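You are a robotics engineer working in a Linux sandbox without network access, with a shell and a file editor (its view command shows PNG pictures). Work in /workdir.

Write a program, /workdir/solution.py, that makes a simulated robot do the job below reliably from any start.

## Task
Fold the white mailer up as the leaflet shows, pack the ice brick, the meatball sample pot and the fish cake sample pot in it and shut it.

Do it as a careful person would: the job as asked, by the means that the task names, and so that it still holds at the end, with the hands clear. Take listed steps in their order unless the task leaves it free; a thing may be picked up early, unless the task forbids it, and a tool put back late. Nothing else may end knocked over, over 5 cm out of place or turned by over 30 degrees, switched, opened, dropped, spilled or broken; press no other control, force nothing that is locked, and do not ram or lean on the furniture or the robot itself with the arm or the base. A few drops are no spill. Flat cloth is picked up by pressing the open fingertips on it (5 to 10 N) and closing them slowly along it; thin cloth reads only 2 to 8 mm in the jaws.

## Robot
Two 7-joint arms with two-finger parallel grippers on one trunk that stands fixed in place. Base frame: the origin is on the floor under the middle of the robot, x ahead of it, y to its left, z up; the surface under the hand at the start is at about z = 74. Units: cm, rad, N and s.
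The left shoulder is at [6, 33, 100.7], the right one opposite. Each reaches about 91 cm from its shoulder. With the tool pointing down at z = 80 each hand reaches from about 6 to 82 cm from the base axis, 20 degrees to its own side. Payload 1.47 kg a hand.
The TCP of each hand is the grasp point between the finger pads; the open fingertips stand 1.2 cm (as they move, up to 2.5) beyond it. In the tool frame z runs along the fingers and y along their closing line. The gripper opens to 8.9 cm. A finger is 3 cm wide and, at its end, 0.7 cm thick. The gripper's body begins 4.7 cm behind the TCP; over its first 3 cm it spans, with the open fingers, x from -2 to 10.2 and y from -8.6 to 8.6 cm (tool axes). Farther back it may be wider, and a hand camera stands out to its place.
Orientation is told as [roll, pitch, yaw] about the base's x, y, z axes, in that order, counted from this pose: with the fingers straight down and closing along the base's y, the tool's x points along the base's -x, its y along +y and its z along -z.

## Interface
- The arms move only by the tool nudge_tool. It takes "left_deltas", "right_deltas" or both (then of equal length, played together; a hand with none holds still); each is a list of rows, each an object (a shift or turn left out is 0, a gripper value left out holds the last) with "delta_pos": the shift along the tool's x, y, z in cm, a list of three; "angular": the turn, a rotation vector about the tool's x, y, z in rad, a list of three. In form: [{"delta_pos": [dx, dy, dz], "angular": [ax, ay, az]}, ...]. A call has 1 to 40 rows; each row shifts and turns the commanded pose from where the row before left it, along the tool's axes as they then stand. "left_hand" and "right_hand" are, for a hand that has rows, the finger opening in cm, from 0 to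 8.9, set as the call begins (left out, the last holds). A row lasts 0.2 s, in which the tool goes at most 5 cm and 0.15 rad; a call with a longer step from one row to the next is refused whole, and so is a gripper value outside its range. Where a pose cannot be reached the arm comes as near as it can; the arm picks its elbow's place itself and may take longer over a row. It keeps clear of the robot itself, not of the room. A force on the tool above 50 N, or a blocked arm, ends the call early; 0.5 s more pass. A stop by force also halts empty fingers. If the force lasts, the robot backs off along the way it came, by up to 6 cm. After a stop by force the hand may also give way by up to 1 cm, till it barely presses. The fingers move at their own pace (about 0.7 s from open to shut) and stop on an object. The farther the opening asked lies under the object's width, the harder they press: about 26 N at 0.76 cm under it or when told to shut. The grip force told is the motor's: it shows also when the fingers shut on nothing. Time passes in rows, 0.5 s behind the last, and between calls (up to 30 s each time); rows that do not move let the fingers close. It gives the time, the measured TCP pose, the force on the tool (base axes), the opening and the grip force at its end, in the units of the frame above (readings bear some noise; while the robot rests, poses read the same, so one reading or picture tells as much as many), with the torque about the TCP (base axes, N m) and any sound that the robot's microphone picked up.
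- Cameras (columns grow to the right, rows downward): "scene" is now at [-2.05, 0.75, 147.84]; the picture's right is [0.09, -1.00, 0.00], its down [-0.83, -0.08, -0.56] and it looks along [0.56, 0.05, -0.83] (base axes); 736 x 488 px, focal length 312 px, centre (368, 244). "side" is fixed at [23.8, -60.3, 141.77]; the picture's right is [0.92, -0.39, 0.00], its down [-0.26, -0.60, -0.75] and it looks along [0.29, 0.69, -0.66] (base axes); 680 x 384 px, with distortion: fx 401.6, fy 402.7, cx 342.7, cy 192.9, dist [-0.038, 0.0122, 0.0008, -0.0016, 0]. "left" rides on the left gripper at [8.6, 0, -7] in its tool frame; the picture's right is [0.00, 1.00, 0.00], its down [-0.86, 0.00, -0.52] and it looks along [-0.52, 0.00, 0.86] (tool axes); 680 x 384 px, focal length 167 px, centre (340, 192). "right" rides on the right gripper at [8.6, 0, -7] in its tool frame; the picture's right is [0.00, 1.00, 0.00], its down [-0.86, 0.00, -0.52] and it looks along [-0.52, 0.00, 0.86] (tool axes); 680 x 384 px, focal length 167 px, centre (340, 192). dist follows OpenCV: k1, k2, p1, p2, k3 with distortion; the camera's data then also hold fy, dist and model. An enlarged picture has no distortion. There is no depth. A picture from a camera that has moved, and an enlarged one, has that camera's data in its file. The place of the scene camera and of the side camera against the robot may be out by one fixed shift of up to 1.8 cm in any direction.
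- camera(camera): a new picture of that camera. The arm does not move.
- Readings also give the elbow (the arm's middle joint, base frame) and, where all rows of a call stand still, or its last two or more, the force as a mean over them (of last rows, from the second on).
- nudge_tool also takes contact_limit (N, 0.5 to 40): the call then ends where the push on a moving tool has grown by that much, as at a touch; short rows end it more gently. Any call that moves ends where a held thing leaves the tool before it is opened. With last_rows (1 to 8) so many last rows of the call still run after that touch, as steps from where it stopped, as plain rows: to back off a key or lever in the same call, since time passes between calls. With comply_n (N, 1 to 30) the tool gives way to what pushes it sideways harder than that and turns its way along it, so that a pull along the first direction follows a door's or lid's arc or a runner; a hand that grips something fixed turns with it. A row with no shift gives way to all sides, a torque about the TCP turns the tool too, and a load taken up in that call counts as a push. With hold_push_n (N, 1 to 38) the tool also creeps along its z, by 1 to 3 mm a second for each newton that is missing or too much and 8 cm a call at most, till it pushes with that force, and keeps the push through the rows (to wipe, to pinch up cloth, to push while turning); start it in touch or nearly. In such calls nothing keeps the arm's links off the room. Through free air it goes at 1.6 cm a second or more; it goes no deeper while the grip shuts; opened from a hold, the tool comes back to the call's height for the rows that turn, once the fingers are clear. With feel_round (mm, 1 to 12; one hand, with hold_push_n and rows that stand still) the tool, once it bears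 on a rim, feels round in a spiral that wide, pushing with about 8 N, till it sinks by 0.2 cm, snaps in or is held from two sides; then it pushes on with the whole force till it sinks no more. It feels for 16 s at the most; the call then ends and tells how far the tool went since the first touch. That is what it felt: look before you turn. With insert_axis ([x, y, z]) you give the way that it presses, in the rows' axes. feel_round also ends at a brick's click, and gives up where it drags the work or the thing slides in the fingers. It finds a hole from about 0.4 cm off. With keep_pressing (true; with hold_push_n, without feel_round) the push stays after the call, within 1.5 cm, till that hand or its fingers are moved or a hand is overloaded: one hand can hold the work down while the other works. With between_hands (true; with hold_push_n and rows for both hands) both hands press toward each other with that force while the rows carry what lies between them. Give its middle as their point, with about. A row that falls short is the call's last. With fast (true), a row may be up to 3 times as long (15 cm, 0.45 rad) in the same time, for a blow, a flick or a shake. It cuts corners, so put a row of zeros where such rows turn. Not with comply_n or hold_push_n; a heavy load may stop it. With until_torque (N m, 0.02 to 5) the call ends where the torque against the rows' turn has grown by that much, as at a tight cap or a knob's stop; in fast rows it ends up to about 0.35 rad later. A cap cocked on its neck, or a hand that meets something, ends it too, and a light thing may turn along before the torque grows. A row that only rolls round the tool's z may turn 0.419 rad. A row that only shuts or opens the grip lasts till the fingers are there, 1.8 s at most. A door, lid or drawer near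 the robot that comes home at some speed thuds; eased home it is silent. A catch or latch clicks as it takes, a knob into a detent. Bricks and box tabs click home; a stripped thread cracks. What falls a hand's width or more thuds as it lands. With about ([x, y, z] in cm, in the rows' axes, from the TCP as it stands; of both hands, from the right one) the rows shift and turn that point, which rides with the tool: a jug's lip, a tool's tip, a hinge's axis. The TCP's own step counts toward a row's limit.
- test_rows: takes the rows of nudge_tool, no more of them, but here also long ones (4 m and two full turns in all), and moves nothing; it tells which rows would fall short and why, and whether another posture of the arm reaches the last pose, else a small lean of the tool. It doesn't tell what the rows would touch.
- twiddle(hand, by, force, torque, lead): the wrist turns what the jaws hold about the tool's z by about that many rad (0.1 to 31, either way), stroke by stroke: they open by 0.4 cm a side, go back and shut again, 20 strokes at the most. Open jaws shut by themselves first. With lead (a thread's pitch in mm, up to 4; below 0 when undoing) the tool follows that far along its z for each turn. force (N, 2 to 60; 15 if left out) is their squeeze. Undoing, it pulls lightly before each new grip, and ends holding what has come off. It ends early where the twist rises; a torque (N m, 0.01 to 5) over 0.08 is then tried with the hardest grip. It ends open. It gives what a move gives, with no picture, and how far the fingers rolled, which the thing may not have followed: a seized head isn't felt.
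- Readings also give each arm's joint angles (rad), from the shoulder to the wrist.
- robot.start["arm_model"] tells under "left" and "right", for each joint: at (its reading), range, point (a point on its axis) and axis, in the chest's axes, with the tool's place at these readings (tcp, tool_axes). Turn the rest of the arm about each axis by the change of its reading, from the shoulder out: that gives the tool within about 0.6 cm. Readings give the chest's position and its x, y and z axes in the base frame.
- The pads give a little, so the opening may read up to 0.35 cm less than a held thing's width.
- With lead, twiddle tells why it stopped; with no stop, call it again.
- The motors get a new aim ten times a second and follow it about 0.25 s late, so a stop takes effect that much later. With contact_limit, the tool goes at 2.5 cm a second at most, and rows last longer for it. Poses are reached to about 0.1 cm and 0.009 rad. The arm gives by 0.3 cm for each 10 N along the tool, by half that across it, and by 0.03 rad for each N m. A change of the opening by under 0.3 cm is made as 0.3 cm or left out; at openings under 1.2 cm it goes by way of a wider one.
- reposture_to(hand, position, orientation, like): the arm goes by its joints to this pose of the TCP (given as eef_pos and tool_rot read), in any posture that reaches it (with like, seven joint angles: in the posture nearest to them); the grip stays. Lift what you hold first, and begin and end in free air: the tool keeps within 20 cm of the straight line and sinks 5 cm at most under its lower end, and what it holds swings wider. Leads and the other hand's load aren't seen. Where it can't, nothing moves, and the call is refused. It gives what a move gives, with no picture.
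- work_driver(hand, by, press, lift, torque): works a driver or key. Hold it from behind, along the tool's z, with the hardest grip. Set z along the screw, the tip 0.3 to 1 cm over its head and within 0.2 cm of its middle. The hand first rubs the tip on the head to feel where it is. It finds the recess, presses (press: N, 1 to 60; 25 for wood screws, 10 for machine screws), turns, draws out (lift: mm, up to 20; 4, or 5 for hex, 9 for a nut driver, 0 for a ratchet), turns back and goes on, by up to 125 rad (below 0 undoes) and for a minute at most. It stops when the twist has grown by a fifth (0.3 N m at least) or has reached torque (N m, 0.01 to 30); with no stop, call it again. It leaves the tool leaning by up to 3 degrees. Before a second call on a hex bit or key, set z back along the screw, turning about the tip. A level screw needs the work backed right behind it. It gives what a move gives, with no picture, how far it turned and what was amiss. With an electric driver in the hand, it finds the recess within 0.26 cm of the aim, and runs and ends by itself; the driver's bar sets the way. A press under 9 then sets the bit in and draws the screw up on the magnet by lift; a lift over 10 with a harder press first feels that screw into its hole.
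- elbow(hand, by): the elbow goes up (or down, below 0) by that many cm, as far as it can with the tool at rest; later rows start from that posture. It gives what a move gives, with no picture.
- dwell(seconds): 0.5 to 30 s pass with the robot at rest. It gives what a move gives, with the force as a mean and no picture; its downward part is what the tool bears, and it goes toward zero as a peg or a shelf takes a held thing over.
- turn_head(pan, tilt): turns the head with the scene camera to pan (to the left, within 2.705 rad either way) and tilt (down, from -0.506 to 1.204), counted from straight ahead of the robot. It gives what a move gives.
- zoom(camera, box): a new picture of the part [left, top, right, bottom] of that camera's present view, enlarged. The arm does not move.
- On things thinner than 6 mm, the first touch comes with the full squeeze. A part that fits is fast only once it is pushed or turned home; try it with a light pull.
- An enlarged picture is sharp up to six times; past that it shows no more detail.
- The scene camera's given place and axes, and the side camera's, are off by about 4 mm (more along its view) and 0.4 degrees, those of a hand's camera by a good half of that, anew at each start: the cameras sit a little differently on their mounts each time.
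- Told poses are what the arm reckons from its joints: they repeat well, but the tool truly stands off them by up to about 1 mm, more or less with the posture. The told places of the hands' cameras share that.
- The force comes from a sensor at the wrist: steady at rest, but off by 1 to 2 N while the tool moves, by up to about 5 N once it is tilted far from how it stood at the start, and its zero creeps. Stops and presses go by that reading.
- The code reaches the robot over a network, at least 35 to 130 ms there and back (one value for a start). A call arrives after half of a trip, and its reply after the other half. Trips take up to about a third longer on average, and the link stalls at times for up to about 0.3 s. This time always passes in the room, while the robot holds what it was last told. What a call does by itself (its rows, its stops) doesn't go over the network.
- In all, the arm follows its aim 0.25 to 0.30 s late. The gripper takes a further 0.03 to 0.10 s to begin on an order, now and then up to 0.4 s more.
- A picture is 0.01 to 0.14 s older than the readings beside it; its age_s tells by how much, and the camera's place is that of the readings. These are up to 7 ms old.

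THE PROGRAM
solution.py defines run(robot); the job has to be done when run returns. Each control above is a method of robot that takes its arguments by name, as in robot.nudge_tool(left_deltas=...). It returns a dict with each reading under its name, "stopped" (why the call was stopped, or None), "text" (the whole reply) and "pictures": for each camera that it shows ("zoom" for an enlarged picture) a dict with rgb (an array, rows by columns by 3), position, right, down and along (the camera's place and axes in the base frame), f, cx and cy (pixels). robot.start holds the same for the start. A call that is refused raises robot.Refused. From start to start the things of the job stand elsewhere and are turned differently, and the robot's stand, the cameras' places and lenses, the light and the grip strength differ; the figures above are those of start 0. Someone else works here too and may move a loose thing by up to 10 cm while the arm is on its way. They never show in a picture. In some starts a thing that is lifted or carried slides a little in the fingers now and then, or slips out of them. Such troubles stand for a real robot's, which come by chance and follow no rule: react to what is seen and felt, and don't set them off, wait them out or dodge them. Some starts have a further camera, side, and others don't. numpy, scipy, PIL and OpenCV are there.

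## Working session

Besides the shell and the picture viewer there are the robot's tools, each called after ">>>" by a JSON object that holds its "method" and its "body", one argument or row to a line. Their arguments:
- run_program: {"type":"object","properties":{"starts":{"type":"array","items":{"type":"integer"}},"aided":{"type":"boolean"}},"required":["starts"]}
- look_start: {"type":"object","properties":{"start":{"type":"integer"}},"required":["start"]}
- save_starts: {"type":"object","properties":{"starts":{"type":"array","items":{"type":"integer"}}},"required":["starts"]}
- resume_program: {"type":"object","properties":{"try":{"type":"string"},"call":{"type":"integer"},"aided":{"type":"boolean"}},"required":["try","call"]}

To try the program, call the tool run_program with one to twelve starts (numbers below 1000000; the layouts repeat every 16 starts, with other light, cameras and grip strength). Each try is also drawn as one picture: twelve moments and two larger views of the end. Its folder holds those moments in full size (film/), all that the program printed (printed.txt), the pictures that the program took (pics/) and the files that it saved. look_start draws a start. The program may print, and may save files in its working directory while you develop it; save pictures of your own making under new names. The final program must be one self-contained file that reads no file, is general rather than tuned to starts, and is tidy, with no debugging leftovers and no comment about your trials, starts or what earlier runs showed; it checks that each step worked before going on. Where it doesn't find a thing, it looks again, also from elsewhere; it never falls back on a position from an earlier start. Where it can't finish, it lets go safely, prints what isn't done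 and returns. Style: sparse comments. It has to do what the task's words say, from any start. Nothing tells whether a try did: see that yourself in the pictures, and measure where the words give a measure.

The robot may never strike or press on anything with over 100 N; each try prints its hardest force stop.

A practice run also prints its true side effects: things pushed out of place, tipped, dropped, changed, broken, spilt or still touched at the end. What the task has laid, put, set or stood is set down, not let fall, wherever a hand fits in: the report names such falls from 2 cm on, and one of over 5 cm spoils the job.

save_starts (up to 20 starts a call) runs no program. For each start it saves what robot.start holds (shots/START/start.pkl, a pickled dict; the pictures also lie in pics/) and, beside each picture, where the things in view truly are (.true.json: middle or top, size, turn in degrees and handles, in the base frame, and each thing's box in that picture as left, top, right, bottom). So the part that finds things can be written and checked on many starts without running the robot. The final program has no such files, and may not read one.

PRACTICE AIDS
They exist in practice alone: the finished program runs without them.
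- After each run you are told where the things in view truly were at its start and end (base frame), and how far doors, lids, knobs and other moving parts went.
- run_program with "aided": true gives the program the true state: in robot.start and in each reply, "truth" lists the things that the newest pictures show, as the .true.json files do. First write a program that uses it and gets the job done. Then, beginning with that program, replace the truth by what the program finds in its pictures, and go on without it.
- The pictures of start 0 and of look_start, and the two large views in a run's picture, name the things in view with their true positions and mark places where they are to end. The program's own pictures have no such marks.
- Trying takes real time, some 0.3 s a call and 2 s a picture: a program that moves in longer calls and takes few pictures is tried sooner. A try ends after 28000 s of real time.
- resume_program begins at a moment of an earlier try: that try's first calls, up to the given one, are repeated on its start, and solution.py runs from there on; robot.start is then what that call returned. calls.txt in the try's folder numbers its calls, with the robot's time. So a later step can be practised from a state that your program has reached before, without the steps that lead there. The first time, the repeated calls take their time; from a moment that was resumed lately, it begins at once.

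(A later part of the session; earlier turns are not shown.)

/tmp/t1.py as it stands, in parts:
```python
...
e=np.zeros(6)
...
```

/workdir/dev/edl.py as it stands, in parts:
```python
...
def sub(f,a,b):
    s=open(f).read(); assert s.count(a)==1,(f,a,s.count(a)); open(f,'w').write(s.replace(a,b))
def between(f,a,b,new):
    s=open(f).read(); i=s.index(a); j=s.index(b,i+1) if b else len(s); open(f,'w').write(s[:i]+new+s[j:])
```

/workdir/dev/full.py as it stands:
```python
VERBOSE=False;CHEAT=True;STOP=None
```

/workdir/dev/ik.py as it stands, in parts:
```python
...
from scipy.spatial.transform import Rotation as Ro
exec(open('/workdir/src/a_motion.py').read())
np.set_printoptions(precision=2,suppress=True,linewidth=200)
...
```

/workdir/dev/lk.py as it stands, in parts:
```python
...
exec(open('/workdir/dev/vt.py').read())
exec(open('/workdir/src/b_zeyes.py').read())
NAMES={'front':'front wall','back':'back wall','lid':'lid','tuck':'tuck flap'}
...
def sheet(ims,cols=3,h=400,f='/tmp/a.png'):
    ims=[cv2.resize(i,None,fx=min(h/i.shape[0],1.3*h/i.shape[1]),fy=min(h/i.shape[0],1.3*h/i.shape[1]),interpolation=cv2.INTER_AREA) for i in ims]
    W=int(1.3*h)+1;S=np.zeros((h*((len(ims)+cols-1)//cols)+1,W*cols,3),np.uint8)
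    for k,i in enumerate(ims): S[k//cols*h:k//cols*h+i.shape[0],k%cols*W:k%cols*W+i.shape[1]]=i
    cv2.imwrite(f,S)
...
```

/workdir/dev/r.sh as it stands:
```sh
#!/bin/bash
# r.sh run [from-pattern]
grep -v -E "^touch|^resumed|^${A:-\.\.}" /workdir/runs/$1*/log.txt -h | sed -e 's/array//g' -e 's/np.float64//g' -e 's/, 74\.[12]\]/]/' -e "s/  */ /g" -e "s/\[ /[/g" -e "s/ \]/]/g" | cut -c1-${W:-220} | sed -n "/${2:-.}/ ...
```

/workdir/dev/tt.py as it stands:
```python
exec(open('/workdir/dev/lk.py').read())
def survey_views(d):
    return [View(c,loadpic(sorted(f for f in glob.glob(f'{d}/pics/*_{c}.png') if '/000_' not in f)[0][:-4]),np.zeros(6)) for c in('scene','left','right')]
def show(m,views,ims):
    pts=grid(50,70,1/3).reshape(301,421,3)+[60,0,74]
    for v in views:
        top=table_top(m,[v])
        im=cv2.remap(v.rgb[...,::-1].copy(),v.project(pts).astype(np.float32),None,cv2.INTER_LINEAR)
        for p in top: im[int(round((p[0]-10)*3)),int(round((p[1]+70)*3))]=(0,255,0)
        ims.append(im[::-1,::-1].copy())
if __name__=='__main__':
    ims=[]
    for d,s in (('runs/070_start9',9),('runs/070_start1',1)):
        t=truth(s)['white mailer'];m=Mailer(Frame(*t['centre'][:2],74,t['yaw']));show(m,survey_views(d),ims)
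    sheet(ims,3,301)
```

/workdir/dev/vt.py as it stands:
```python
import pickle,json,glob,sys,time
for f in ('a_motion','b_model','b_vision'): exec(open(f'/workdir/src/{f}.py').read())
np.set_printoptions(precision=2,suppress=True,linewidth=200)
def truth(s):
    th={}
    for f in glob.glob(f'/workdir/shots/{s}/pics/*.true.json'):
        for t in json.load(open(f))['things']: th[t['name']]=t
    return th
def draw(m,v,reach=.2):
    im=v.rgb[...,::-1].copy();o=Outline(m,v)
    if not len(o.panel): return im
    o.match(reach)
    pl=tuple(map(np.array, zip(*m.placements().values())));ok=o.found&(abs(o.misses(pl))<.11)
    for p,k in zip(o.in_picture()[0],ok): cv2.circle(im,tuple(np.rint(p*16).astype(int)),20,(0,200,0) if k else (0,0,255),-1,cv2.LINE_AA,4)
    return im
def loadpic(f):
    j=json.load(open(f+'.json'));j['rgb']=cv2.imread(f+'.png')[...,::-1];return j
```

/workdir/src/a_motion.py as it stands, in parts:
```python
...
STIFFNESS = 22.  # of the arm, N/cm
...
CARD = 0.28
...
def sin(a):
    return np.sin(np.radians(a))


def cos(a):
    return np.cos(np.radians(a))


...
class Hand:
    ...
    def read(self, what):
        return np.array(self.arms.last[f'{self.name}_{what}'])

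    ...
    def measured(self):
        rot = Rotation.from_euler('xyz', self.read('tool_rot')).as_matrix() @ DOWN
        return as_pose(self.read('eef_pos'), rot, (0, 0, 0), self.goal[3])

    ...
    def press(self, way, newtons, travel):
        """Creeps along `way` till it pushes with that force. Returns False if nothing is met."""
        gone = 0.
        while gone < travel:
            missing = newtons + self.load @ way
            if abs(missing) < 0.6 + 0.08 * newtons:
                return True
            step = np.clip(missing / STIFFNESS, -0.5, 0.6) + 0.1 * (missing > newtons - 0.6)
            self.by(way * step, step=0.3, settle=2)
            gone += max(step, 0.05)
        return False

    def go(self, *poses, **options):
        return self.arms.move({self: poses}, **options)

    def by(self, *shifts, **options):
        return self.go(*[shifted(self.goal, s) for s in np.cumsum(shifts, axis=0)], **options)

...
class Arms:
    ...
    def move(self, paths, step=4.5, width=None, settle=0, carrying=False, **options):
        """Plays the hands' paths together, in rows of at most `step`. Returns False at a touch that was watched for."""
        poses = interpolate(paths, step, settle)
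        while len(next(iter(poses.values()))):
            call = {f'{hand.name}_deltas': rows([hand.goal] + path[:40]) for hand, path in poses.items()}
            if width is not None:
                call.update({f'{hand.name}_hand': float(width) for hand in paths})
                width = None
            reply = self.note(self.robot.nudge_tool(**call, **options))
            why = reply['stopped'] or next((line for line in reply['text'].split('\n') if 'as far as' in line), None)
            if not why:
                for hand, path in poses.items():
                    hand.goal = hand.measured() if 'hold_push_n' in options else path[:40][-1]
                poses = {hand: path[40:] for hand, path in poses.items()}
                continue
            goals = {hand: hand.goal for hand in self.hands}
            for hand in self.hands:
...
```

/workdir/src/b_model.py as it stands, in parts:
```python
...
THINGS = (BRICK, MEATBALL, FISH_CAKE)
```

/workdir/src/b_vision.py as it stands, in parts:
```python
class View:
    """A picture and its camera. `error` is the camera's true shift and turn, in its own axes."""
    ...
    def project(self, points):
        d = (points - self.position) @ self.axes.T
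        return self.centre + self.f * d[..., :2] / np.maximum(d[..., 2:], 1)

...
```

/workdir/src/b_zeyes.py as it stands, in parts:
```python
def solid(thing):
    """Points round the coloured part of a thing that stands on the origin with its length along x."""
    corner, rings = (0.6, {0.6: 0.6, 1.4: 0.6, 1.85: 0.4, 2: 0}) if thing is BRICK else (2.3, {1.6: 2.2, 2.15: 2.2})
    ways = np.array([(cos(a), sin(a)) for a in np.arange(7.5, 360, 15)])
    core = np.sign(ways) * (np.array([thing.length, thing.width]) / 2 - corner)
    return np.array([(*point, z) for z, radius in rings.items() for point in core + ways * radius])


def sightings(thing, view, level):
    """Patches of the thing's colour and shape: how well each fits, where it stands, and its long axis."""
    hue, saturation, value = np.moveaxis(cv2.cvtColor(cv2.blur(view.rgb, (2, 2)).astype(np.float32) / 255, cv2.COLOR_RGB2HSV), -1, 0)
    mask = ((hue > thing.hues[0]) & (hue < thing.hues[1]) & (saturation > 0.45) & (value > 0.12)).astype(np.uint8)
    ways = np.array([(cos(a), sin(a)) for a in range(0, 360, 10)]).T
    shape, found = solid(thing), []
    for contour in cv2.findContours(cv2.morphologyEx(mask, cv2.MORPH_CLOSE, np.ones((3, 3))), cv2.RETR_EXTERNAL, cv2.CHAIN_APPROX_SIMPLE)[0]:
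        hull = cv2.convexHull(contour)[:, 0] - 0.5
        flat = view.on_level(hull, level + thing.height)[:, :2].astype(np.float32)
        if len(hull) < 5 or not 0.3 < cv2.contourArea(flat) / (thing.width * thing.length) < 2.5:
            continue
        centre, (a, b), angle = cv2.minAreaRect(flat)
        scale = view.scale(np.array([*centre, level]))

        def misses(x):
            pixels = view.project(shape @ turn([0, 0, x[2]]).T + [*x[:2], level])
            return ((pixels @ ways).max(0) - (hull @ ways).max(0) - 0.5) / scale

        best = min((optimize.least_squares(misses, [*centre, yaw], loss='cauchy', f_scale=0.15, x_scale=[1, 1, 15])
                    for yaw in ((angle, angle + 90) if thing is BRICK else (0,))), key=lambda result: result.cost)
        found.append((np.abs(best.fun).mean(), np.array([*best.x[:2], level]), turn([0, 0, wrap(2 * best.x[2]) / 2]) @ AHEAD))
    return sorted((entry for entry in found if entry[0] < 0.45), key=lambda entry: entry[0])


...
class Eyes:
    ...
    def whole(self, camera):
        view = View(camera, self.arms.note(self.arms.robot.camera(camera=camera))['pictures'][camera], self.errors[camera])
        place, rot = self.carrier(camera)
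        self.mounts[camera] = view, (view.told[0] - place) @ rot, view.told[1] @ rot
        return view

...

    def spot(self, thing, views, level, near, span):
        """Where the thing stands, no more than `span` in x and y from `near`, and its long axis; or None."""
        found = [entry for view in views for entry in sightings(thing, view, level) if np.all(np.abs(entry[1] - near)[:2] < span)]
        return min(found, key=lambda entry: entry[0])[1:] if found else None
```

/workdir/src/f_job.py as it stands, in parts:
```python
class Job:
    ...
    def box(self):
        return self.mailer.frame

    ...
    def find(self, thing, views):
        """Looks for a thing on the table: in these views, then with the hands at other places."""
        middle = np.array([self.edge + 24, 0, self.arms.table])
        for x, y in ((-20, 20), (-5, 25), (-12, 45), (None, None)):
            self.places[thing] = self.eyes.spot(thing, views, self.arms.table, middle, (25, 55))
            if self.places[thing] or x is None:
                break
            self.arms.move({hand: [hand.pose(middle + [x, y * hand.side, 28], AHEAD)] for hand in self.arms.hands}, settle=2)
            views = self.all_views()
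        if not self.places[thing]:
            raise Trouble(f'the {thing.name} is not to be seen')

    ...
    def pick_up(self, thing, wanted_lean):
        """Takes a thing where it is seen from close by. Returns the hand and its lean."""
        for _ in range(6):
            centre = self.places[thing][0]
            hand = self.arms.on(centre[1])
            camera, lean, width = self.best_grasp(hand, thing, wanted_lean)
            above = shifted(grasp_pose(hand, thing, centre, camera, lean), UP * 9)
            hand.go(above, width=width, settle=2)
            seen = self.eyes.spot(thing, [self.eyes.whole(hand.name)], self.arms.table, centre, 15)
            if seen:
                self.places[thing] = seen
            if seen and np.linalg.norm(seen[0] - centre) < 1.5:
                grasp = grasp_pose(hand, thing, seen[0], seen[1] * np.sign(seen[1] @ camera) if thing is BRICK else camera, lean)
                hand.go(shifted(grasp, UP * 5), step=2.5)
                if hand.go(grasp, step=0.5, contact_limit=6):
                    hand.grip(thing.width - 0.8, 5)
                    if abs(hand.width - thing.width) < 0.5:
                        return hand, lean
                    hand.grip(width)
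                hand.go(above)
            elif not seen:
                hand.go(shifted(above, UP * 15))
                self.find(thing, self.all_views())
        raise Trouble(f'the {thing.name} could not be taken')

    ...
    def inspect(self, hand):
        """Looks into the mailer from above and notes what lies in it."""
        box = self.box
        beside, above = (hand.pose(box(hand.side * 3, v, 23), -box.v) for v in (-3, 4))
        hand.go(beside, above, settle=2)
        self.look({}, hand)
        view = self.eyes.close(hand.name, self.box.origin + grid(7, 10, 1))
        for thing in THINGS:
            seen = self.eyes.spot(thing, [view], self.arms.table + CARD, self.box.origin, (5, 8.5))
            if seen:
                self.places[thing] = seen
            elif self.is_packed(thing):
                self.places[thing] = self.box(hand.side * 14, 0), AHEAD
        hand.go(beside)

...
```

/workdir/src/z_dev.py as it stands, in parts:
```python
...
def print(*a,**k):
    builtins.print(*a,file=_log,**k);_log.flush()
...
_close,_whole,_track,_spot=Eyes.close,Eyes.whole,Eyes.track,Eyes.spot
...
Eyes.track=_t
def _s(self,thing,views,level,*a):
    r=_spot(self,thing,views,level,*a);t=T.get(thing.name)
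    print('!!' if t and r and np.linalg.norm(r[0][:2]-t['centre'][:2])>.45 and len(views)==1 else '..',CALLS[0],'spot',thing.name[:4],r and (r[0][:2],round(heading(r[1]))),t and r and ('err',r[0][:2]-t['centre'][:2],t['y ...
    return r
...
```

>>> {"method": "run_program", "body": {
  "starts": [1,9,10,4],
  "aided": true
}}

```text
start 1: the program ran to its end; ended at 665 s after 358 calls; force stops 0; side effects: sample box front is still touched; picture: runs/071_start1/film.png
truly, at the start (base frame, cm): white mailer middle [64.6, 7.7, 74.1], turned 136.0 degrees; ice brick middle [64.8, -22.5, 75.0], turned 145.0 degrees; white mailer inside top [64.3, 7.4, 74.3], turned 136.0 degrees; meatball sample pot middle [61.4, 36.9, 75.1], turned 132.0 degrees; fish cake sample pot middle [57.6, 28.7, 75.1], turned 109.0 degrees; white mailer tuck flap middle [48.8, -8.7, 74.1], turned to -0.0 degrees (shut 90.0, open 0.0); white mailer lid middle [53.9, -3.4, 74.1], turned to -0.0 degrees (shut 90.0, open 0.0); white mailer left lid wing middle [61.1, -10.5, 74.1], turned to 0.0 degrees (shut 90.0, open 0.0); white mailer right lid wing middle [46.6, 3.5, 74.1], turned to 0.0 degrees (shut 90.0, open 0.0); white mailer right inner wall middle [51.7, 20.1, 74.1], turned to 0.0 degrees (shut 90.0, open 0.0); white mailer right wall top middle [53.8, 18.1, 74.1], turned to -0.0 degrees (shut 90.0, open 0.0); white mailer back wall middle [59.2, 2.1, 74.1], turned to -0.0 degrees (shut 90.0, open 0.0); white mailer right back ear middle [51.2, 10.0, 74.1], turned to 0.0 degrees (shut 90.0, open 0.0); white mailer right outer wall middle [56.0, 16.0, 74.1], turned to -0.0 degrees (shut 90.0, open 0.0); white mailer left back ear middle [67.4, -5.6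, 74.1], turned to 0.0 degrees (shut 90.0, open 0.0); white mailer right front ear middle [61.8, 21.0, 74.1], turned to -0.0 degrees (shut 90.0, open 0.0)
truly, at the end (base frame, cm): white mailer middle [54.0, -0.1, 74.2], turned 89.0 degrees; ice brick middle [64.0, -43.9, 75.0], turned 90.0 degrees; white mailer inside top [53.6, -0.1, 74.3], turned 89.0 degrees; meatball sample pot middle [60.1, 45.0, 75.1], turned 102.0 degrees; fish cake sample pot middle [49.1, 44.0, 75.1], turned 110.0 degrees; white mailer left front ear middle [56.8, -9.1, 76.6], turned to 89.4 degrees (shut 90.0, open 0.0); white mailer front wall middle [59.1, -0.1, 76.8], turned to 91.0 degrees (shut 90.0, open 0.0); white mailer right lid wing middle [48.9, 10.1, 84.5], turned to 0.3 degrees (shut 90.0, open 0.0); white mailer left inner wall middle [53.9, -8.7, 76.9], turned to 91.5 degrees (shut 90.0, open 0.0); white mailer left wall top middle [53.9, -9.1, 79.5], turned to 87.7 degrees (shut 90.0, open 0.0); white mailer left outer wall middle [53.9, -9.4, 76.8], turned to 89.5 degrees (shut 90.0, open 0.0); white mailer right front ear middle [56.9, 8.9, 76.6], turned to 90.2 degrees (shut 90.0, open 0.0); white mailer right back ear middle [51.1, 8.9, 76.7], turned to 90.6 degrees (shut 90.0, open 0.0); white mailer left back ear middle [51.0, -9.1, 76.7], turned to 89.4 degrees (shut 90.0, open 0.0); white mailer right outer wall middle [54.1, 11.9, 74.2], turned to 0.2 degrees (shut 90.0, open 0.0); white mailer lid middle [48.8, 0.0, 84.5], turned to 0.5 degrees (shut 90.0, open 0.0)
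truly, parts that move: white mailer tuck flap turns from 90 (shut) to 0 (open) degrees: -0 at the start, -0 to 2.4 on the way, 0.1 at the end; white mailer lid turns from 90 (shut) to 0 (open) degrees: -0 at the start, -0.3 to 8.5 on the way, 0.5 at the end; white mailer left lid wing turns from 90 (shut) to 0 (open) degrees: 0 at the start, 0 to 0.2 on the way, 0.2 at the end; white mailer right lid wing turns from 90 (shut) to 0 (open) degrees: 0 at the start, 0 to 0.4 on the way, 0.3 at the end; white mailer right inner wall turns from 90 (shut) to 0 (open) degrees: 0 at the start, 0 to 0 on the way, -0 at the end; white mailer right wall top turns from 90 (shut) to 0 (open) degrees: -0 at the start, -0 to -0 on the way, -0 at the end; white mailer back wall turns from 90 (shut) to 0 (open) degrees: -0 at the start, -0 to 146.4 on the way, 88.7 at the end; white mailer right back ear turns from 90 (shut) to 0 (open) degrees: 0 at the start, -24 to 156.4 on the way, 90.6 at the end

start 9: the program ran to its end; ended at 623 s after 369 calls; force stops 0; side effects: none; picture: runs/071_start9/film.png
truly, at the start (base frame, cm): white mailer middle [45.7, -10.3, 74.1], turned 106.0 degrees; ice brick middle [35.5, -33.3, 75.0], turned 116.0 degrees; white mailer inside top [45.3, -10.4, 74.3], turned 106.0 degrees; meatball sample pot middle [50.5, 14.8, 75.1], turned -77.0 degrees; fish cake sample pot middle [35.1, 17.3, 75.1], turned -105.0 degrees; white mailer left inner wall middle [50.5, -27.6, 74.1], turned to -0.0 degrees (shut 90.0, open 0.0); white mailer left wall top middle [49.7, -24.8, 74.1], turned to -0.0 degrees (shut 90.0, open 0.0); white mailer left back ear middle [41.3, -23.2, 74.1], turned to 0.0 degrees (shut 90.0, open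 0.0); white mailer left outer wall middle [48.9, -21.9, 74.1], turned to -0.0 degrees (shut 90.0, open 0.0); white mailer left lid wing middle [33.5, -24.2, 74.1], turned to 0.0 degrees (shut 90.0, open 0.0); white mailer left front ear middle [56.1, -19.1, 74.1], turned to -0.0 degrees (shut 90.0, open 0.0); white mailer back wall middle [38.2, -12.4, 74.1], turned to -0.0 degrees (shut 90.0, open 0.0); white mailer lid middle [30.8, -14.5, 74.1], turned to -0.0 degrees (shut 90.0, open 0.0); white mailer right inner wall middle [40.9, 6.9, 74.1], turned to 0.0 degrees (shut 90.0, open 0.0); white mailer front wall middle [53.2, -8.2, 74.1], turned to 0.0 degrees (shut 90.0, open 0.0); white mailer right wall top middle [41.7, 4.1, 74.1], turned to -0.0 degrees (shut 90.0, open 0.0)
truly, at the end (base frame, cm): white mailer middle [44.5, -0.2, 74.1], turned 89.0 degrees; ice brick middle [35.2, -44.0, 75.0], turned 90.0 degrees; white mailer inside top [44.1, -0.2, 74.3], turned 89.0 degrees; meatball sample pot middle [63.1, 14.9, 75.1], turned -77.0 degrees; fish cake sample pot middle [35.2, 44.0, 75.1], turned -104.0 degrees; white mailer right lid wing middle [39.4, 10.0, 84.5], turned to 0.3 degrees (shut 90.0, open 0.0); white mailer right wall top middle [44.6, 8.8, 79.5], turned to 88.5 degrees (shut 90.0, open 0.0); white mailer right outer wall middle [44.6, 9.2, 76.8], turned to 89.5 degrees (shut 90.0, open 0.0); white mailer right front ear middle [47.5, 8.8, 76.6], turned to 89.4 degrees (shut 90.0, open 0.0); white mailer right inner wall middle [44.6, 8.5, 76.9], turned to 90.7 degrees (shut 90.0, open 0.0); white mailer right back ear middle [41.7, 8.9, 76.7], turned to 89.6 degrees (shut 90.0, open 0.0); white mailer tuck flap middle [39.3, -0.1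, 91.7], turned to 0.0 degrees (shut 90.0, open 0.0); white mailer lid middle [39.3, -0.1, 84.4], turned to 0.7 degrees (shut 90.0, open 0.0); white mailer front wall middle [49.6, -0.3, 76.8], turned to 90.4 degrees (shut 90.0, open 0.0); white mailer back wall middle [39.3, -0.1, 76.8], turned to 89.4 degrees (shut 90.0, open 0.0); white mailer left wall top middle [44.4, -9.2, 79.5], turned to 86.9 degrees (shut 90.0, open 0.0)
truly, parts that move: white mailer left inner wall turns from 90 (shut) to 0 (open) degrees: -0 at the start, -0 to 108.6 on the way, 92.3 at the end; white mailer left wall top turns from 90 (shut) to 0 (open) degrees: -0 at the start, -0 to 99.3 on the way, 86.9 at the end; white mailer left back ear turns from 90 (shut) to 0 (open) degrees: 0 at the start, -25.2 to 158.6 on the way, 89.4 at the end; white mailer left outer wall turns from 90 (shut) to 0 (open) degrees: -0 at the start, -0 to 90.5 on the way, 89.5 at the end; white mailer left lid wing turns from 90 (shut) to 0 (open) degrees: 0 at the start, 0 to 0.2 on the way, 0.1 at the end; white mailer left front ear turns from 90 (shut) to 0 (open) degrees: -0 at the start, -0.2 to 152.3 on the way, 89.4 at the end; white mailer back wall turns from 90 (shut) to 0 (open) degrees: -0 at the start, -0 to 146.8 on the way, 89.4 at the end; white mailer lid turns from 90 (shut) to 0 (open) degrees: -0 at the start, -0.1 to 8 on the way, 0.7 at the end

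start 10: the program ran to its end; ended at 231 s after 143 calls; force stops 0; side effects: sample box is still touched; picture: runs/071_start10/film.png
truly, at the start (base frame, cm): white mailer middle [40.2, -2.8, 74.1], turned -133.0 degrees; ice brick middle [35.4, -23.4, 75.0], turned -9.0 degrees; white mailer inside top [40.5, -3.1, 74.3], turned -133.0 degrees; meatball sample pot middle [44.2, 28.1, 75.1], turned 123.0 degrees; fish cake sample pot middle [36.1, 31.9, 75.1], turned 161.0 degrees; white mailer back wall middle [45.9, -8.2, 74.1], turned to -0.0 degrees (shut 90.0, open 0.0); white mailer lid middle [51.5, -13.4, 74.1], turned to -0.0 degrees (shut 90.0, open 0.0); white mailer right back ear middle [38.2, -16.2, 74.1], turned to 0.0 degrees (shut 90.0, open 0.0); white mailer right lid wing middle [44.7, -20.8, 74.1], turned to 0.0 degrees (shut 90.0, open 0.0); white mailer left back ear middle [53.5, 0.1, 74.1], turned to 0.0 degrees (shut 90.0, open 0.0); white mailer left lid wing middle [58.5, -6.0, 74.1], turned to 0.0 degrees (shut 90.0, open 0.0); white mailer right outer wall middle [32.0, -11.6, 74.1], turned to -0.0 degrees (shut 90.0, open 0.0); white mailer left front ear middle [42.3, 10.6, 74.1], turned to -0.0 degrees (shut 90.0, open 0.0); white mailer tuck flap middle [56.8, -18.3, 74.1], turned to -0.0 degrees (shut 90.0, open 0.0); white mailer left outer wall middle [48.4, 5.9, 74.1], turned to -0.0 degrees (shut 90.0, open 0.0); white mailer front wall middle [34.6, 2.5, 74.1], turned to 0.0 degrees (shut 90.0, open 0.0)
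truly, at the end (base frame, cm): white mailer middle [41.4, -0.3, 74.1], turned -176.0 degrees; ice brick middle [34.3, -44.0, 75.0], turned -90.0 degrees; white mailer inside top [41.4, -0.7, 74.3], turned -176.0 degrees; meatball sample pot middle [44.2, 44.1, 75.1], turned 123.0 degrees; fish cake sample pot middle [33.2, 44.0, 75.1], turned 161.0 degrees; white mailer front wall middle [40.9, 7.5, 74.1], turned to 0.1 degrees (shut 90.0, open 0.0); white mailer tuck flap middle [42.9, -23.0, 74.2], turned to 0.3 degrees (shut 90.0, open 0.0); white mailer right front ear middle [29.7, 6.6, 74.2], turned to 0.3 degrees (shut 90.0, open 0.0); white mailer left front ear middle [52.1, 8.1, 74.2], turned to 0.2 degrees (shut 90.0, open 0.0); white mailer lid middle [42.4, -15.7, 74.1], turned to 0.0 degrees (shut 90.0, open 0.0); white mailer back wall middle [41.9, -8.1, 74.2], turned to -0.0 degrees (shut 90.0, open 0.0); white mailer right outer wall middle [29.4, -1.0, 74.2], turned to 0.0 degrees (shut 90.0, open 0.0); white mailer left outer wall middle [53.4, 0.5, 74.2], turned to 0.0 degrees (shut 90.0, open 0.0); white mailer right lid wing middle [32.3, -16.4, 74.2], turned to 0.3 degrees (shut 90.0, open 0.0); white mailer right wall top middle [26.5, -1.2, 74.2], turned to -0.0 degrees (shut 90.0, open 0.0); white mailer left wall top middle [56.4, 0.7, 74.2], turned to -0.0 degrees (shut 90.0, open 0.0)
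truly, parts that move: white mailer back wall turns from 90 (shut) to 0 (open) degrees: -0 at the start, -0 to -0 on the way, -0 at the end; white mailer lid turns from 90 (shut) to 0 (open) degrees: -0 at the start, -0 to -0 on the way, 0 at the end; white mailer right back ear turns from 90 (shut) to 0 (open) degrees: 0 at the start, 0 to 0.2 on the way, 0.2 at the end; white mailer right lid wing turns from 90 (shut) to 0 (open) degrees: 0 at the start, 0 to 0.3 on the way, 0.3 at the end; white mailer left back ear turns from 90 (shut) to 0 (open) degrees: 0 at the start, 0 to 0.3 on the way, 0.3 at the end; white mailer left lid wing turns from 90 (shut) to 0 (open) degrees: 0 at the start, 0 to 0.3 on the way, 0.3 at the end; white mailer right outer wall turns from 90 (shut) to 0 (open) degrees: -0 at the start, -0 to 0.1 on the way, 0 at the end; white mailer left front ear turns from 90 (shut) to 0 (open) degrees: -0 at the start, -0 to 0.2 on the way, 0.2 at the end

start 4: the program ran to its end; ended at 252 s after 148 calls; force stops 0; side effects: none; picture: runs/071_start4/film.png
truly, at the start (base frame, cm): white mailer middle [61.9, -8.2, 74.1], turned 18.0 degrees; ice brick middle [64.0, -40.8, 75.0], turned -60.0 degrees; white mailer inside top [61.7, -7.8, 74.3], turned 18.0 degrees; meatball sample pot middle [71.8, 21.1, 75.1], turned -156.0 degrees; fish cake sample pot middle [54.9, 36.0, 75.1], turned -102.0 degrees; white mailer tuck flap middle [54.8, 13.4, 74.1], turned to -0.0 degrees (shut 90.0, open 0.0); white mailer left inner wall middle [44.9, -13.8, 74.1], turned to -0.0 degrees (shut 90.0, open 0.0); white mailer left lid wing middle [47.4, 3.4, 74.1], turned to 0.0 degrees (shut 90.0, open 0.0); white mailer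 left wall top middle [47.6, -12.9, 74.1], turned to -0.0 degrees (shut 90.0, open 0.0); white mailer left outer wall middle [50.5, -12.0, 74.1], turned to -0.0 degrees (shut 90.0, open 0.0); white mailer lid middle [57.1, 6.5, 74.1], turned to -0.0 degrees (shut 90.0, open 0.0); white mailer left front ear middle [53.6, -19.0, 74.1], turned to -0.0 degrees (shut 90.0, open 0.0); white mailer left back ear middle [48.8, -4.4, 74.1], turned to 0.0 degrees (shut 90.0, open 0.0); white mailer back wall middle [59.4, -0.8, 74.1], turned to -0.0 degrees (shut 90.0, open 0.0); white mailer right lid wing middle [66.7, 9.7, 74.1], turned to 0.0 degrees (shut 90.0, open 0.0); white mailer front wall middle [64.3, -15.6, 74.1], turned to 0.0 degrees (shut 90.0, open 0.0)
truly, at the end (base frame, cm): white mailer middle [54.8, -0.2, 74.2], turned 2.0 degrees; ice brick middle [55.8, -44.9, 75.0], turned -90.0 degrees; white mailer inside top [54.8, 0.2, 74.3], turned 2.0 degrees; meatball sample pot middle [64.1, 44.0, 75.1], turned -155.0 degrees; fish cake sample pot middle [53.0, 44.0, 75.1], turned -101.0 degrees; white mailer tuck flap middle [53.9, 22.5, 74.2], turned to 0.3 degrees (shut 90.0, open 0.0); white mailer left lid wing middle [44.1, 14.9, 74.2], turned to 0.3 degrees (shut 90.0, open 0.0); white mailer lid middle [54.2, 15.2, 74.1], turned to 0.0 degrees (shut 90.0, open 0.0); white mailer left front ear middle [43.9, -8.3, 74.2], turned to 0.1 degrees (shut 90.0, open 0.0); white mailer left back ear middle [43.3, 7.0, 74.2], turned to 0.2 degrees (shut 90.0, open 0.0)
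truly, parts that move: white mailer tuck flap turns from 90 (shut) to 0 (open) degrees: -0 at the start, -0 to 0.3 on the way, 0.3 at the end; white mailer left inner wall turns from 90 (shut) to 0 (open) degrees: -0 at the start, -0 to -0 on the way, -0 at the end; white mailer left lid wing turns from 90 (shut) to 0 (open) degrees: 0 at the start, 0 to 0.3 on the way, 0.3 at the end; white mailer left wall top turns from 90 (shut) to 0 (open) degrees: -0 at the start, -0 to -0 on the way, -0 at the end; white mailer left outer wall turns from 90 (shut) to 0 (open) degrees: -0 at the start, -0 to 0.1 on the way, 0.1 at the end; white mailer lid turns from 90 (shut) to 0 (open) degrees: -0 at the start, -0 to -0 on the way, 0 at the end; white mailer left front ear turns from 90 (shut) to 0 (open) degrees: -0 at the start, -0 to 0.1 on the way, 0.1 at the end; white mailer left back ear turns from 90 (shut) to 0 (open) degrees: 0 at the start, 0 to 0.2 on the way, 0.2 at the end
```

```bash
cd /workdir; for r in 1 9 10 4; do echo "#### $r"; dev/r.sh 071_start$r/ 2>/dev/null | grep -v -E "NOTE.*click|^calib|^levels" ; done
```

```text
#### 1
#### 9
#### 10
#### 4
```

```bash
cd /workdir && for r in 1 9 10 4; do echo "#### $r"; dev/r.sh 071_start$r/../071_start$r 2>&1 | head -0; grep -h -v -E "^touch|^resumed|^\.\.|NOTE.*click|^calib|^levels" runs/071_start$r/log.txt | sed -e 's/array//g' -e "s/  */ /g" | cut -c1-220; done; cat > dev/r.sh <<'EOF'
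#!/bin/bash
# r.sh run_glob [from-pattern] [n]   (A=zzz shows all looks)
for d in /workdir/runs/$1; do echo "#### $(basename $d)"
grep -v -E "^touch|^resumed|^calib|^levels|NOTE.*click|^${A:-\.\.}" $d/log.txt | sed -e 's/array//g' -e 's/np.float64//g' -e 's/, 74\.[12]\]/]/' -e "s/  */ /g" -e "s/\[ /[/g" -e "s/ \]/]/g" | cut -c1-${W:-220} | sed -n "/${2:-.}/,\$p" | head -${3:-200} | awk '/^==/{printf "%s%s:%s ", (p?"":"== "), $2, $(NF-1); p=1; next} {if(p)print ""; p=0; print} END{if(p)print ""}'
done
EOF
```

```text
#### 1
== survey 0 0.0
edge 44.0
== room 8 6.2
park ice brick [ 64. -44. 74.]
park meatball sample pot [60. 45. 74.]
park fish cake sample pot [49. 44. 74.]
== place 48 68.4
!! 61 look [56.4 0.77] 171.2 q=0.96 err [0.3 0.07] 0.2 
!! 72 look [54.96 0.13] 176.6 q=0.93 err [0.36 0.03] 0.6 
CHEAT pose
!! 83 look [55. 0.15] 176.6 q=0.95 err [0.3 0.05] 0.6 
== back 104 173.9
== front 135 247.0
== turn 157 297.1
== ears 169 319.6
!! 194 look [53.85 -0.18] 89.7 q=0.46 err [-0.05 0.02] -0.3 RBE=91(93)[12/25] RFE=89(90)[12/18] 
== sides 222 439.9
TROUBLE the tab of a side wall does not click in
#### 9
== survey 0 0.0
edge 23.0
== room 8 6.2
park ice brick [ 35. -44. 74.]
park meatball sample pot [63. 15. 74.]
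park fish cake sample pot [35. 44. 74.]
== place 47 66.0
!! 61 look [43.91 0.74] 170.8 q=0.94 err [-0.09 -0.16] -0.2 
== back 108 174.8
== front 145 252.5
== turn 166 299.8
== ears 178 319.8
!! 203 look [44.7 -0.46] 89.9 q=0.44 err [-0.1 -0.06] -0.1 RBE=94(97)[12/25] RFE=90(90)[18/18] 
!! 222 look [44.46 -0.35] 89.1 q=0.46 err [-0.14 -0.15] 0.1 BW=77(79)[3/42] 
== sides 235 438.8
== ice brick 333 600.1
TROUBLE the ice brick could not be taken
#### 10
== survey 0 0.0
edge 23.0
== room 8 5.9
park ice brick [ 35. -44. 74.]
14 STOP stopped in row 12 (right hand): the held thing left the tool; the commanded pose is now the measured
park ice brick [ 34. -44. 74.]
park meatball sample pot [44. 44. 74.]
park fish cake sample pot [33. 44. 74.]
== place 58 86.1
!! 69 look [40.89 -0.69] 189.6 q=0.97 err [-0.31 0.01] -0.4 
== back 120 197.0
TROUBLE the table was not felt
#### 4
== survey 0 0.0
edge 44.0
== room 8 6.0
park ice brick [ 56. -45. 74.]
park meatball sample pot [64. 44. 74.]
park fish cake sample pot [53. 44. 74.]
== place 47 68.4
!! 48 look [62.3 -8.6] 17.6 q=0.99 err [ 0.4 -0.4] -0.4 
CHEAT pose
!! 59 look [55.86 -1. ] 5.2 q=0.99 err [ 0.56 -0.4 ] -0.8 
CHEAT pose
!! 70 look [55.3 -0.54] 1.9 q=0.99 err [ 0.5 -0.34] -0.1 
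CHEAT pose
!! 83 look [55.35 -0.55] 1.9 q=0.98 err [ 0.55 -0.35] -0.1 
CHEAT pose
!! 105 look [55.35 -0.55] 1.9 q=0.99 err [ 0.55 -0.35] -0.1 
CHEAT pose
!! 127 look [55.35 -0.54] 1.9 q=0.99 err [ 0.55 -0.34] -0.1 
CHEAT pose
TROUBLE the blank does not lie still
```

```bash
cd /workdir && grep -h -E "^levels|^calib" runs/071_*/log.txt | cut -c1-60; grep -h "^calib" runs/071_start10/log.txt | cut -c180-; A=zzz dev/r.sh 071_start9 "== ice"; grep -c touch runs/071_start9/log.txt; A=zzz dev/r.sh 071_start1 "== sides";  tail -22 runs/071_start10/calls.txt | tr '\n' ';' | sed 's/nudge_tool//g'
```

```text
levels [np.float64(74.28999999999999), np.float64(74.2900048
calibrated {'scene': array([-0.55,  1.2 ,  0.14,  0.16, -0.2
levels [np.float64(74.31001579496831), np.float64(74.3000048
calibrated {'scene': array([ 0.44,  1.29,  0.22, -0.38, -0.0
levels [np.float64(74.35001579496831), np.float64(74.2200048
levels [np.float64(74.30000971998705), np.float64(74.3300097
calibrated {'scene': array([ 1.16,  1.27, -0.22, -0.17, -0.1
 , -0.1 ])} [41.38 -0.33 74.03] 183.52671820585198 ([41.4, -0.3, 74.2], -176.0)
#### 071_start9
== ice:333 
.. 335 spot ice None None
.. 339 spot ice (([35.16, -43.91]), 0) ('err', ([-0.04, 0.09]), 90.0)
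.. 341 spot ice None None
.. 345 spot ice (([35.17, -43.91]), 0) ('err', ([-0.03, 0.09]), 90.0)
.. 347 spot ice None None
.. 351 spot ice (([35.17, -43.91]), 0) ('err', ([-0.03, 0.09]), 90.0)
.. 353 spot ice None None
.. 357 spot ice (([35.17, -43.9]), 0) ('err', ([-0.03, 0.1]), 90.0)
.. 359 spot ice None None
.. 363 spot ice (([35.16, -43.9]), 0) ('err', ([-0.04, 0.1]), 90.0)
.. 365 spot ice None None
.. 369 spot ice (([35.15, -43.91]), 0) ('err', ([-0.05, 0.09]), 90.0)
TROUBLE the ice brick could not be taken
2
#### 071_start1
== sides:222 
.. 237 look [53.73 0.02] 89.2 q=0.61 err [-0.07 0.12] -0.8 LOW=43(42?)[13/34] BW=86(86)[30/50] 
.. 269 look [53.77 -0.14] 89.4 q=0.64 err [-0.13 0.06] -0.6 BW=88(88?)[37/52] FW=90(90?)[85/128] LOW=89(90)[10/43] 
.. 278 look [53.7 -0.16] 89.2 q=0.68 err [-0.1 0.04] 0.2 BW=88(89)[19/50] 
.. 288 look [53.91 -0.02] 89.4 q=0.67 err [-0.09 0.08] -0.6 ROW=-0(0?)[24/28] BW=88(89)[18/50] 
TROUBLE the tab of a side wall does not click in
122 203.3 s ;123 205.4 s ;124 206.7 s ;125 207.7 s ;126 209.2 s ;127 210.2 s ;128 211.5 s ;129 212.8 s ;130 214.0 s ;131 215.3 s ;132 216.6 s ;133 217.9 s ;134 219.1 s ;135 220.4 s ;136 221.7 s ;137 222.9 s ;138 224.3 s ;139 225.5 s ;140 226.8 s ;141 228.1 s ;142 229.4 s ;143 230.6 s ;
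```

```bash
cd /workdir && python3 - <<'EOF'
exec(open('/workdir/dev/lk.py').read())
d='/workdir/runs/071_start9'
f=sorted(glob.glob(d+'/pics/*_right.png'))[-2]
v=View('right',loadpic(f[:-4]),np.zeros(6));p=v.project(np.array([35.2,-44,75.])).astype(int);print(f,p)
c=v.rgb[max(p[1]-60,0):p[1]+60,p[0]-80:p[0]+80]
h=cv2.cvtColor(c.astype(np.float32)/255,cv2.COLOR_RGB2HSV)
m=((h[...,0]>195)&(h[...,0]<235)&(h[...,1]>.45))
sheet([v.rgb[...,::-1].copy(),cv2.resize(c[...,::-1],None,fx=3,fy=3),cv2.resize(np.dstack([h[...,1]*255,m*255,m*255]).astype(np.uint8),None,fx=3,fy=3)],3,330)
EOF
```

```text
/workdir/runs/071_start9/pics/411_right.png [339 185]
```

View /tmp/a.png

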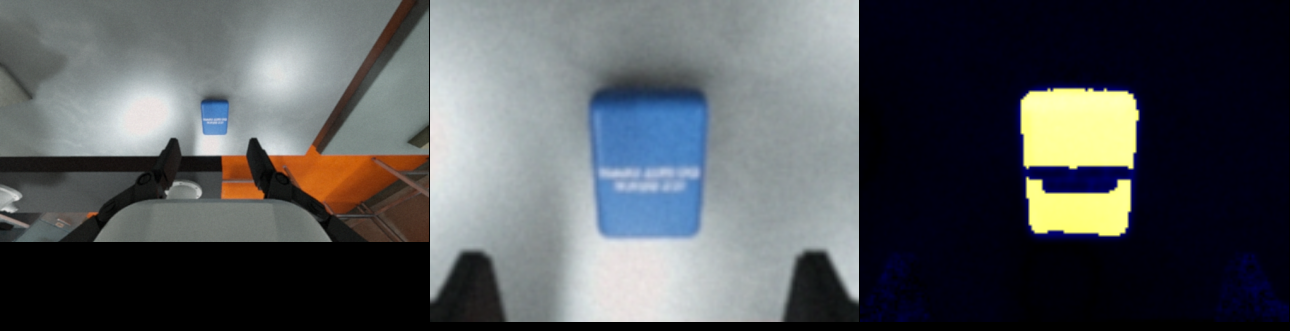

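```bash
cd /workdir && cat > /tmp/e1.py <<'EOF'
exec(open('/workdir/dev/edl.py').read())
f='/workdir/src/b_zeyes.py'
between(f,"def sightings(","        hull = cv2",'''def patches(view, hues, gap):
    """Outlines of the patches of these hues, with lettering up to `gap` pixels wide filled in."""
    hue, saturation, value = np.moveaxis(cv2.cvtColor(cv2.blur(view.rgb, (2, 2)).astype(np.float32) / 255, cv2.COLOR_RGB2HSV), -1, 0)
    for least, size in ((0.45, 3), (0.33, int(gap) | 1), (0.45, int(gap) | 1)):
        mask = ((hue > hues[0]) & (hue < hues[1]) & (saturation > least) & (value > 0.12)).astype(np.uint8)
        yield from cv2.findContours(cv2.morphologyEx(mask, cv2.MORPH_CLOSE, np.ones((size, size))), cv2.RETR_EXTERNAL, cv2.CHAIN_APPROX_SIMPLE)[0]


def sightings(thing, view, near, span):
    """Patches of the thing's colour and shape round `near`: how well each fits, where it stands, and its long axis."""
    ways = np.array([(cos(a), sin(a)) for a in range(0, 360, 10)]).T
    shape, level, found = solid(thing), near[2], []
    for contour in patches(view, thing.hues, 1.4 * view.f / np.linalg.norm(near - view.position)):
''')
sub(f,'''        scale = view.scale(np.array([*centre, level]))
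''','''        if np.any(np.abs(centre - near[:2]) > span):
            continue
        scale = view.scale(np.array([*centre, level]))
''')
sub(f,"    return sorted((entry for entry in found if entry[0] < 0.45), key=lambda entry: entry[0])","    return [entry for entry in found if entry[0] < 0.4]")
between(f,"    def spot(",None,'''    def spot(self, thing, views, near, span):
        """Where the thing stands, at the level of `near` and within `span` of it in x and y, and its long axis; or None."""
        found = [entry for view in views for entry in sightings(thing, view, near, span)]
        return min(found, key=lambda entry: entry[0])[1:] if found else None
''')
f='/workdir/src/f_job.py'
sub(f,"self.eyes.spot(thing, views, self.arms.table, middle, (25, 55))","self.eyes.spot(thing, views, middle, (25, 55))")
sub(f,"self.eyes.spot(thing, [self.eyes.whole(hand.name)], self.arms.table, centre, 15)","self.eyes.spot(thing, [self.eyes.whole(hand.name)], np.r_[centre[:2], self.arms.table], 15)")
sub(f,"self.eyes.spot(thing, [view], self.arms.table + CARD, self.box.origin, (5, 8.5))","self.eyes.spot(thing, [view], self.box(0, 0, CARD), (5, 8.5))")
f='/workdir/src/z_dev.py'
sub(f,"def _s(self,thing,views,level,*a):\n    r=_spot(self,thing,views,level,*a)","def _s(self,thing,views,*a):\n    r=_spot(self,thing,views,*a)")
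f='/workdir/src/a_motion.py'
between(f,"        gone = 0.\n","    def go(",'''        gone, tries = 0., 0
        while gone < travel:
            missing = newtons + self.load @ way
            if VERBOSE: print('press', self.load, self.goal[:3], self.measured()[:3])
            if abs(missing) < 0.6 + 0.08 * newtons or tries == 4:
                return True
            touching = missing < newtons - 1.2
            step = np.clip(missing / STIFFNESS, -0.5, 0.6) * (0.7 if tries else 1) + 0.1 * (not touching)
            self.by(way * step, step=0.3, settle=2)
            gone, tries = gone + step, tries + touching
        return False

''')
EOF
python3 /tmp/e1.py; cat > /tmp/t.py <<'EOF'
exec(open('/workdir/dev/tt.py').read().split('def show')[0])
for s in range(16):
    t=truth(s);print(s,end=': ')
    for c in('scene','left','right'):
        v=View(c,loadpic(f'/workdir/shots/{s}/pics/000_{c}'),np.zeros(6))
        for th in THINGS:
            r=sorted(sightings(th,v,np.array([56,0,74.]),(35,55)),key=lambda e:e[0])
            bad=[e for e in r if np.linalg.norm(e[1][:2]-t[th.name]['centre'][:2])>3.5] if th.name in t else r
            print('%s%s'%('%.2f'%r[0][0] if r else '-', '(BAD %.2f %s)'%(bad[0][0],bad[0][1][:2]) if bad else ''),end=' ')
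        print('|',end=' ')
    print()
EOF
time python3 /tmp/t.py; sed -i 's/VERBOSE=False;CHEAT=True/VERBOSE=False;CHEAT=False/' dev/full.py; echo "VERBOSE=True;CHEAT=False;STOP='front'" > dev/t1.py; dev/mk.sh t1 071_start10 120
```

```text
0: 0.07 0.08 0.12 | 0.07 0.08 0.14 | 0.08 0.04 0.13 | 
1: 0.32 0.10 0.18 | 0.06 0.13 0.25 | 0.08 0.15 0.11 | 
2: 0.07 0.08 0.24 | 0.07 0.07 0.21 | 0.05 0.06 0.24 | 
3: 0.06 0.11 0.13 | 0.08 0.24 0.10 | 0.06 0.06 0.11 | 
4: 0.06 - 0.17 | 0.09 0.08 0.19 | 0.12 0.09 0.16 | 
5: 0.11 0.08 0.25 | 0.08 0.04 0.10 | 0.05 0.04 0.16 | 
6: 0.08 0.13 0.14 | 0.10 0.21 0.12 | 0.05 0.04 0.12 | 
7: 0.06 0.05 0.16 | 0.09 0.03 0.28 | 0.11 0.04 0.13 | 
8: 0.09 0.05 0.13 | 0.11 0.16 0.12 | 0.08 0.10 0.16 | 
9: 0.06 0.05 0.13 | 0.05 0.16 0.16 | 0.06 0.04 0.06 | 
10: 0.04 0.07 0.14 | 0.05 0.03 0.17 | 0.03 0.07 0.17 | 
11: 0.03 0.06 0.24 | 0.07 0.09 0.18 | 0.07 0.08 - | 
12: 0.10 0.09 0.15 | - 0.05 - | 0.07 0.05 0.14 | 
13: 0.08 0.08 0.16 | 0.07 0.10 0.13 | 0.04 0.05 0.13 | 
14: 0.05 0.15 0.19 | 0.07 0.24 0.15 | 0.05 0.06 0.14 | 
15: 0.06 0.13 0.27 | 0.09 0.15 0.20 | 0.06 0.09 0.21 | 
real	0m8.292s
user	0m7.003s
sys	0m0.361s
```

>>> {"method": "resume_program", "body": {
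  "try": "071_start10",
  "call": 120,
  "aided": true
}}

```text
start 10: the program ran to its end; ended at 267 s after 29 calls; force stops 0; side effects: none; picture: runs/072_start10/film.png
truly, at the start (base frame, cm): white mailer middle [40.2, -2.8, 74.1], turned -133.0 degrees; ice brick middle [35.4, -23.4, 75.0], turned -9.0 degrees; white mailer inside top [40.5, -3.1, 74.3], turned -133.0 degrees; meatball sample pot middle [44.2, 28.1, 75.1], turned 123.0 degrees; fish cake sample pot middle [36.1, 31.9, 75.1], turned 161.0 degrees; white mailer back wall middle [45.9, -8.2, 74.1], turned to -0.0 degrees (shut 90.0, open 0.0); white mailer lid middle [51.5, -13.4, 74.1], turned to -0.0 degrees (shut 90.0, open 0.0); white mailer right back ear middle [38.2, -16.2, 74.1], turned to 0.0 degrees (shut 90.0, open 0.0); white mailer right lid wing middle [44.7, -20.8, 74.1], turned to 0.0 degrees (shut 90.0, open 0.0); white mailer left back ear middle [53.5, 0.1, 74.1], turned to 0.0 degrees (shut 90.0, open 0.0); white mailer left lid wing middle [58.5, -6.0, 74.1], turned to 0.0 degrees (shut 90.0, open 0.0); white mailer right outer wall middle [32.0, -11.6, 74.1], turned to -0.0 degrees (shut 90.0, open 0.0); white mailer left front ear middle [42.3, 10.6, 74.1], turned to -0.0 degrees (shut 90.0, open 0.0); white mailer tuck flap middle [56.8, -18.3, 74.1], turned to -0.0 degrees (shut 90.0, open 0.0); white mailer left outer wall middle [48.4, 5.9, 74.1], turned to -0.0 degrees (shut 90.0, open 0.0); white mailer front wall middle [34.6, 2.5, 74.1], turned to 0.0 degrees (shut 90.0, open 0.0)
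truly, at the end (base frame, cm): white mailer middle [41.4, -0.1, 74.2], turned -176.0 degrees; ice brick middle [34.3, -44.0, 75.0], turned -90.0 degrees; white mailer inside top [41.5, -0.5, 74.3], turned -176.0 degrees; meatball sample pot middle [44.2, 44.1, 75.1], turned 123.0 degrees; fish cake sample pot middle [33.2, 44.0, 75.1], turned 161.0 degrees; white mailer front wall middle [40.9, 7.6, 74.2], turned to -0.0 degrees (shut 90.0, open 0.0); white mailer tuck flap middle [41.9, -6.0, 91.7], turned to 1.2 degrees (shut 90.0, open 0.0); white mailer left front ear middle [52.1, 8.4, 74.2], turned to 0.2 degrees (shut 90.0, open 0.0); white mailer right front ear middle [29.7, 6.7, 74.2], turned to 0.3 degrees (shut 90.0, open 0.0); white mailer back wall middle [41.8, -5.4, 76.8], turned to 86.7 degrees (shut 90.0, open 0.0); white mailer left outer wall middle [53.4, 0.8, 74.2], turned to 0.0 degrees (shut 90.0, open 0.0); white mailer right outer wall middle [29.5, -1.0, 74.2], turned to 0.0 degrees (shut 90.0, open 0.0); white mailer lid middle [41.9, -5.7, 84.4], turned to 1.1 degrees (shut 90.0, open 0.0); white mailer left wall top middle [56.4, 1.0, 74.2], turned to -0.0 degrees (shut 90.0, open 0.0); white mailer right wall top middle [26.5, -1.2, 74.2], turned to -0.0 degrees (shut 90.0, open 0.0); white mailer left back ear middle [53.0, -5.0, 76.6], turned to -11.8 degrees (shut 90.0, open 0.0)
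truly, parts that move: white mailer back wall turns from 90 (shut) to 0 (open) degrees: -0 at the start, -0 to 147.2 on the way, 86.7 at the end; white mailer lid turns from 90 (shut) to 0 (open) degrees: -0 at the start, -0 to 8.1 on the way, 1.1 at the end; white mailer right back ear turns from 90 (shut) to 0 (open) degrees: 0 at the start, -26.3 to 0.2 on the way, -11.8 at the end; white mailer right lid wing turns from 90 (shut) to 0 (open) degrees: 0 at the start, 0 to 0.3 on the way, 0.2 at the end; white mailer left back ear turns from 90 (shut) to 0 (open) degrees: 0 at the start, -26.3 to 0.3 on the way, -11.8 at the end; white mailer left lid wing turns from 90 (shut) to 0 (open) degrees: 0 at the start, 0 to 0.3 on the way, 0.3 at the end; white mailer right outer wall turns from 90 (shut) to 0 (open) degrees: -0 at the start, -0 to 1.1 on the way, 0 at the end; white mailer left front ear turns from 90 (shut) to 0 (open) degrees: -0 at the start, -0 to 0.2 on the way, 0.2 at the end
```

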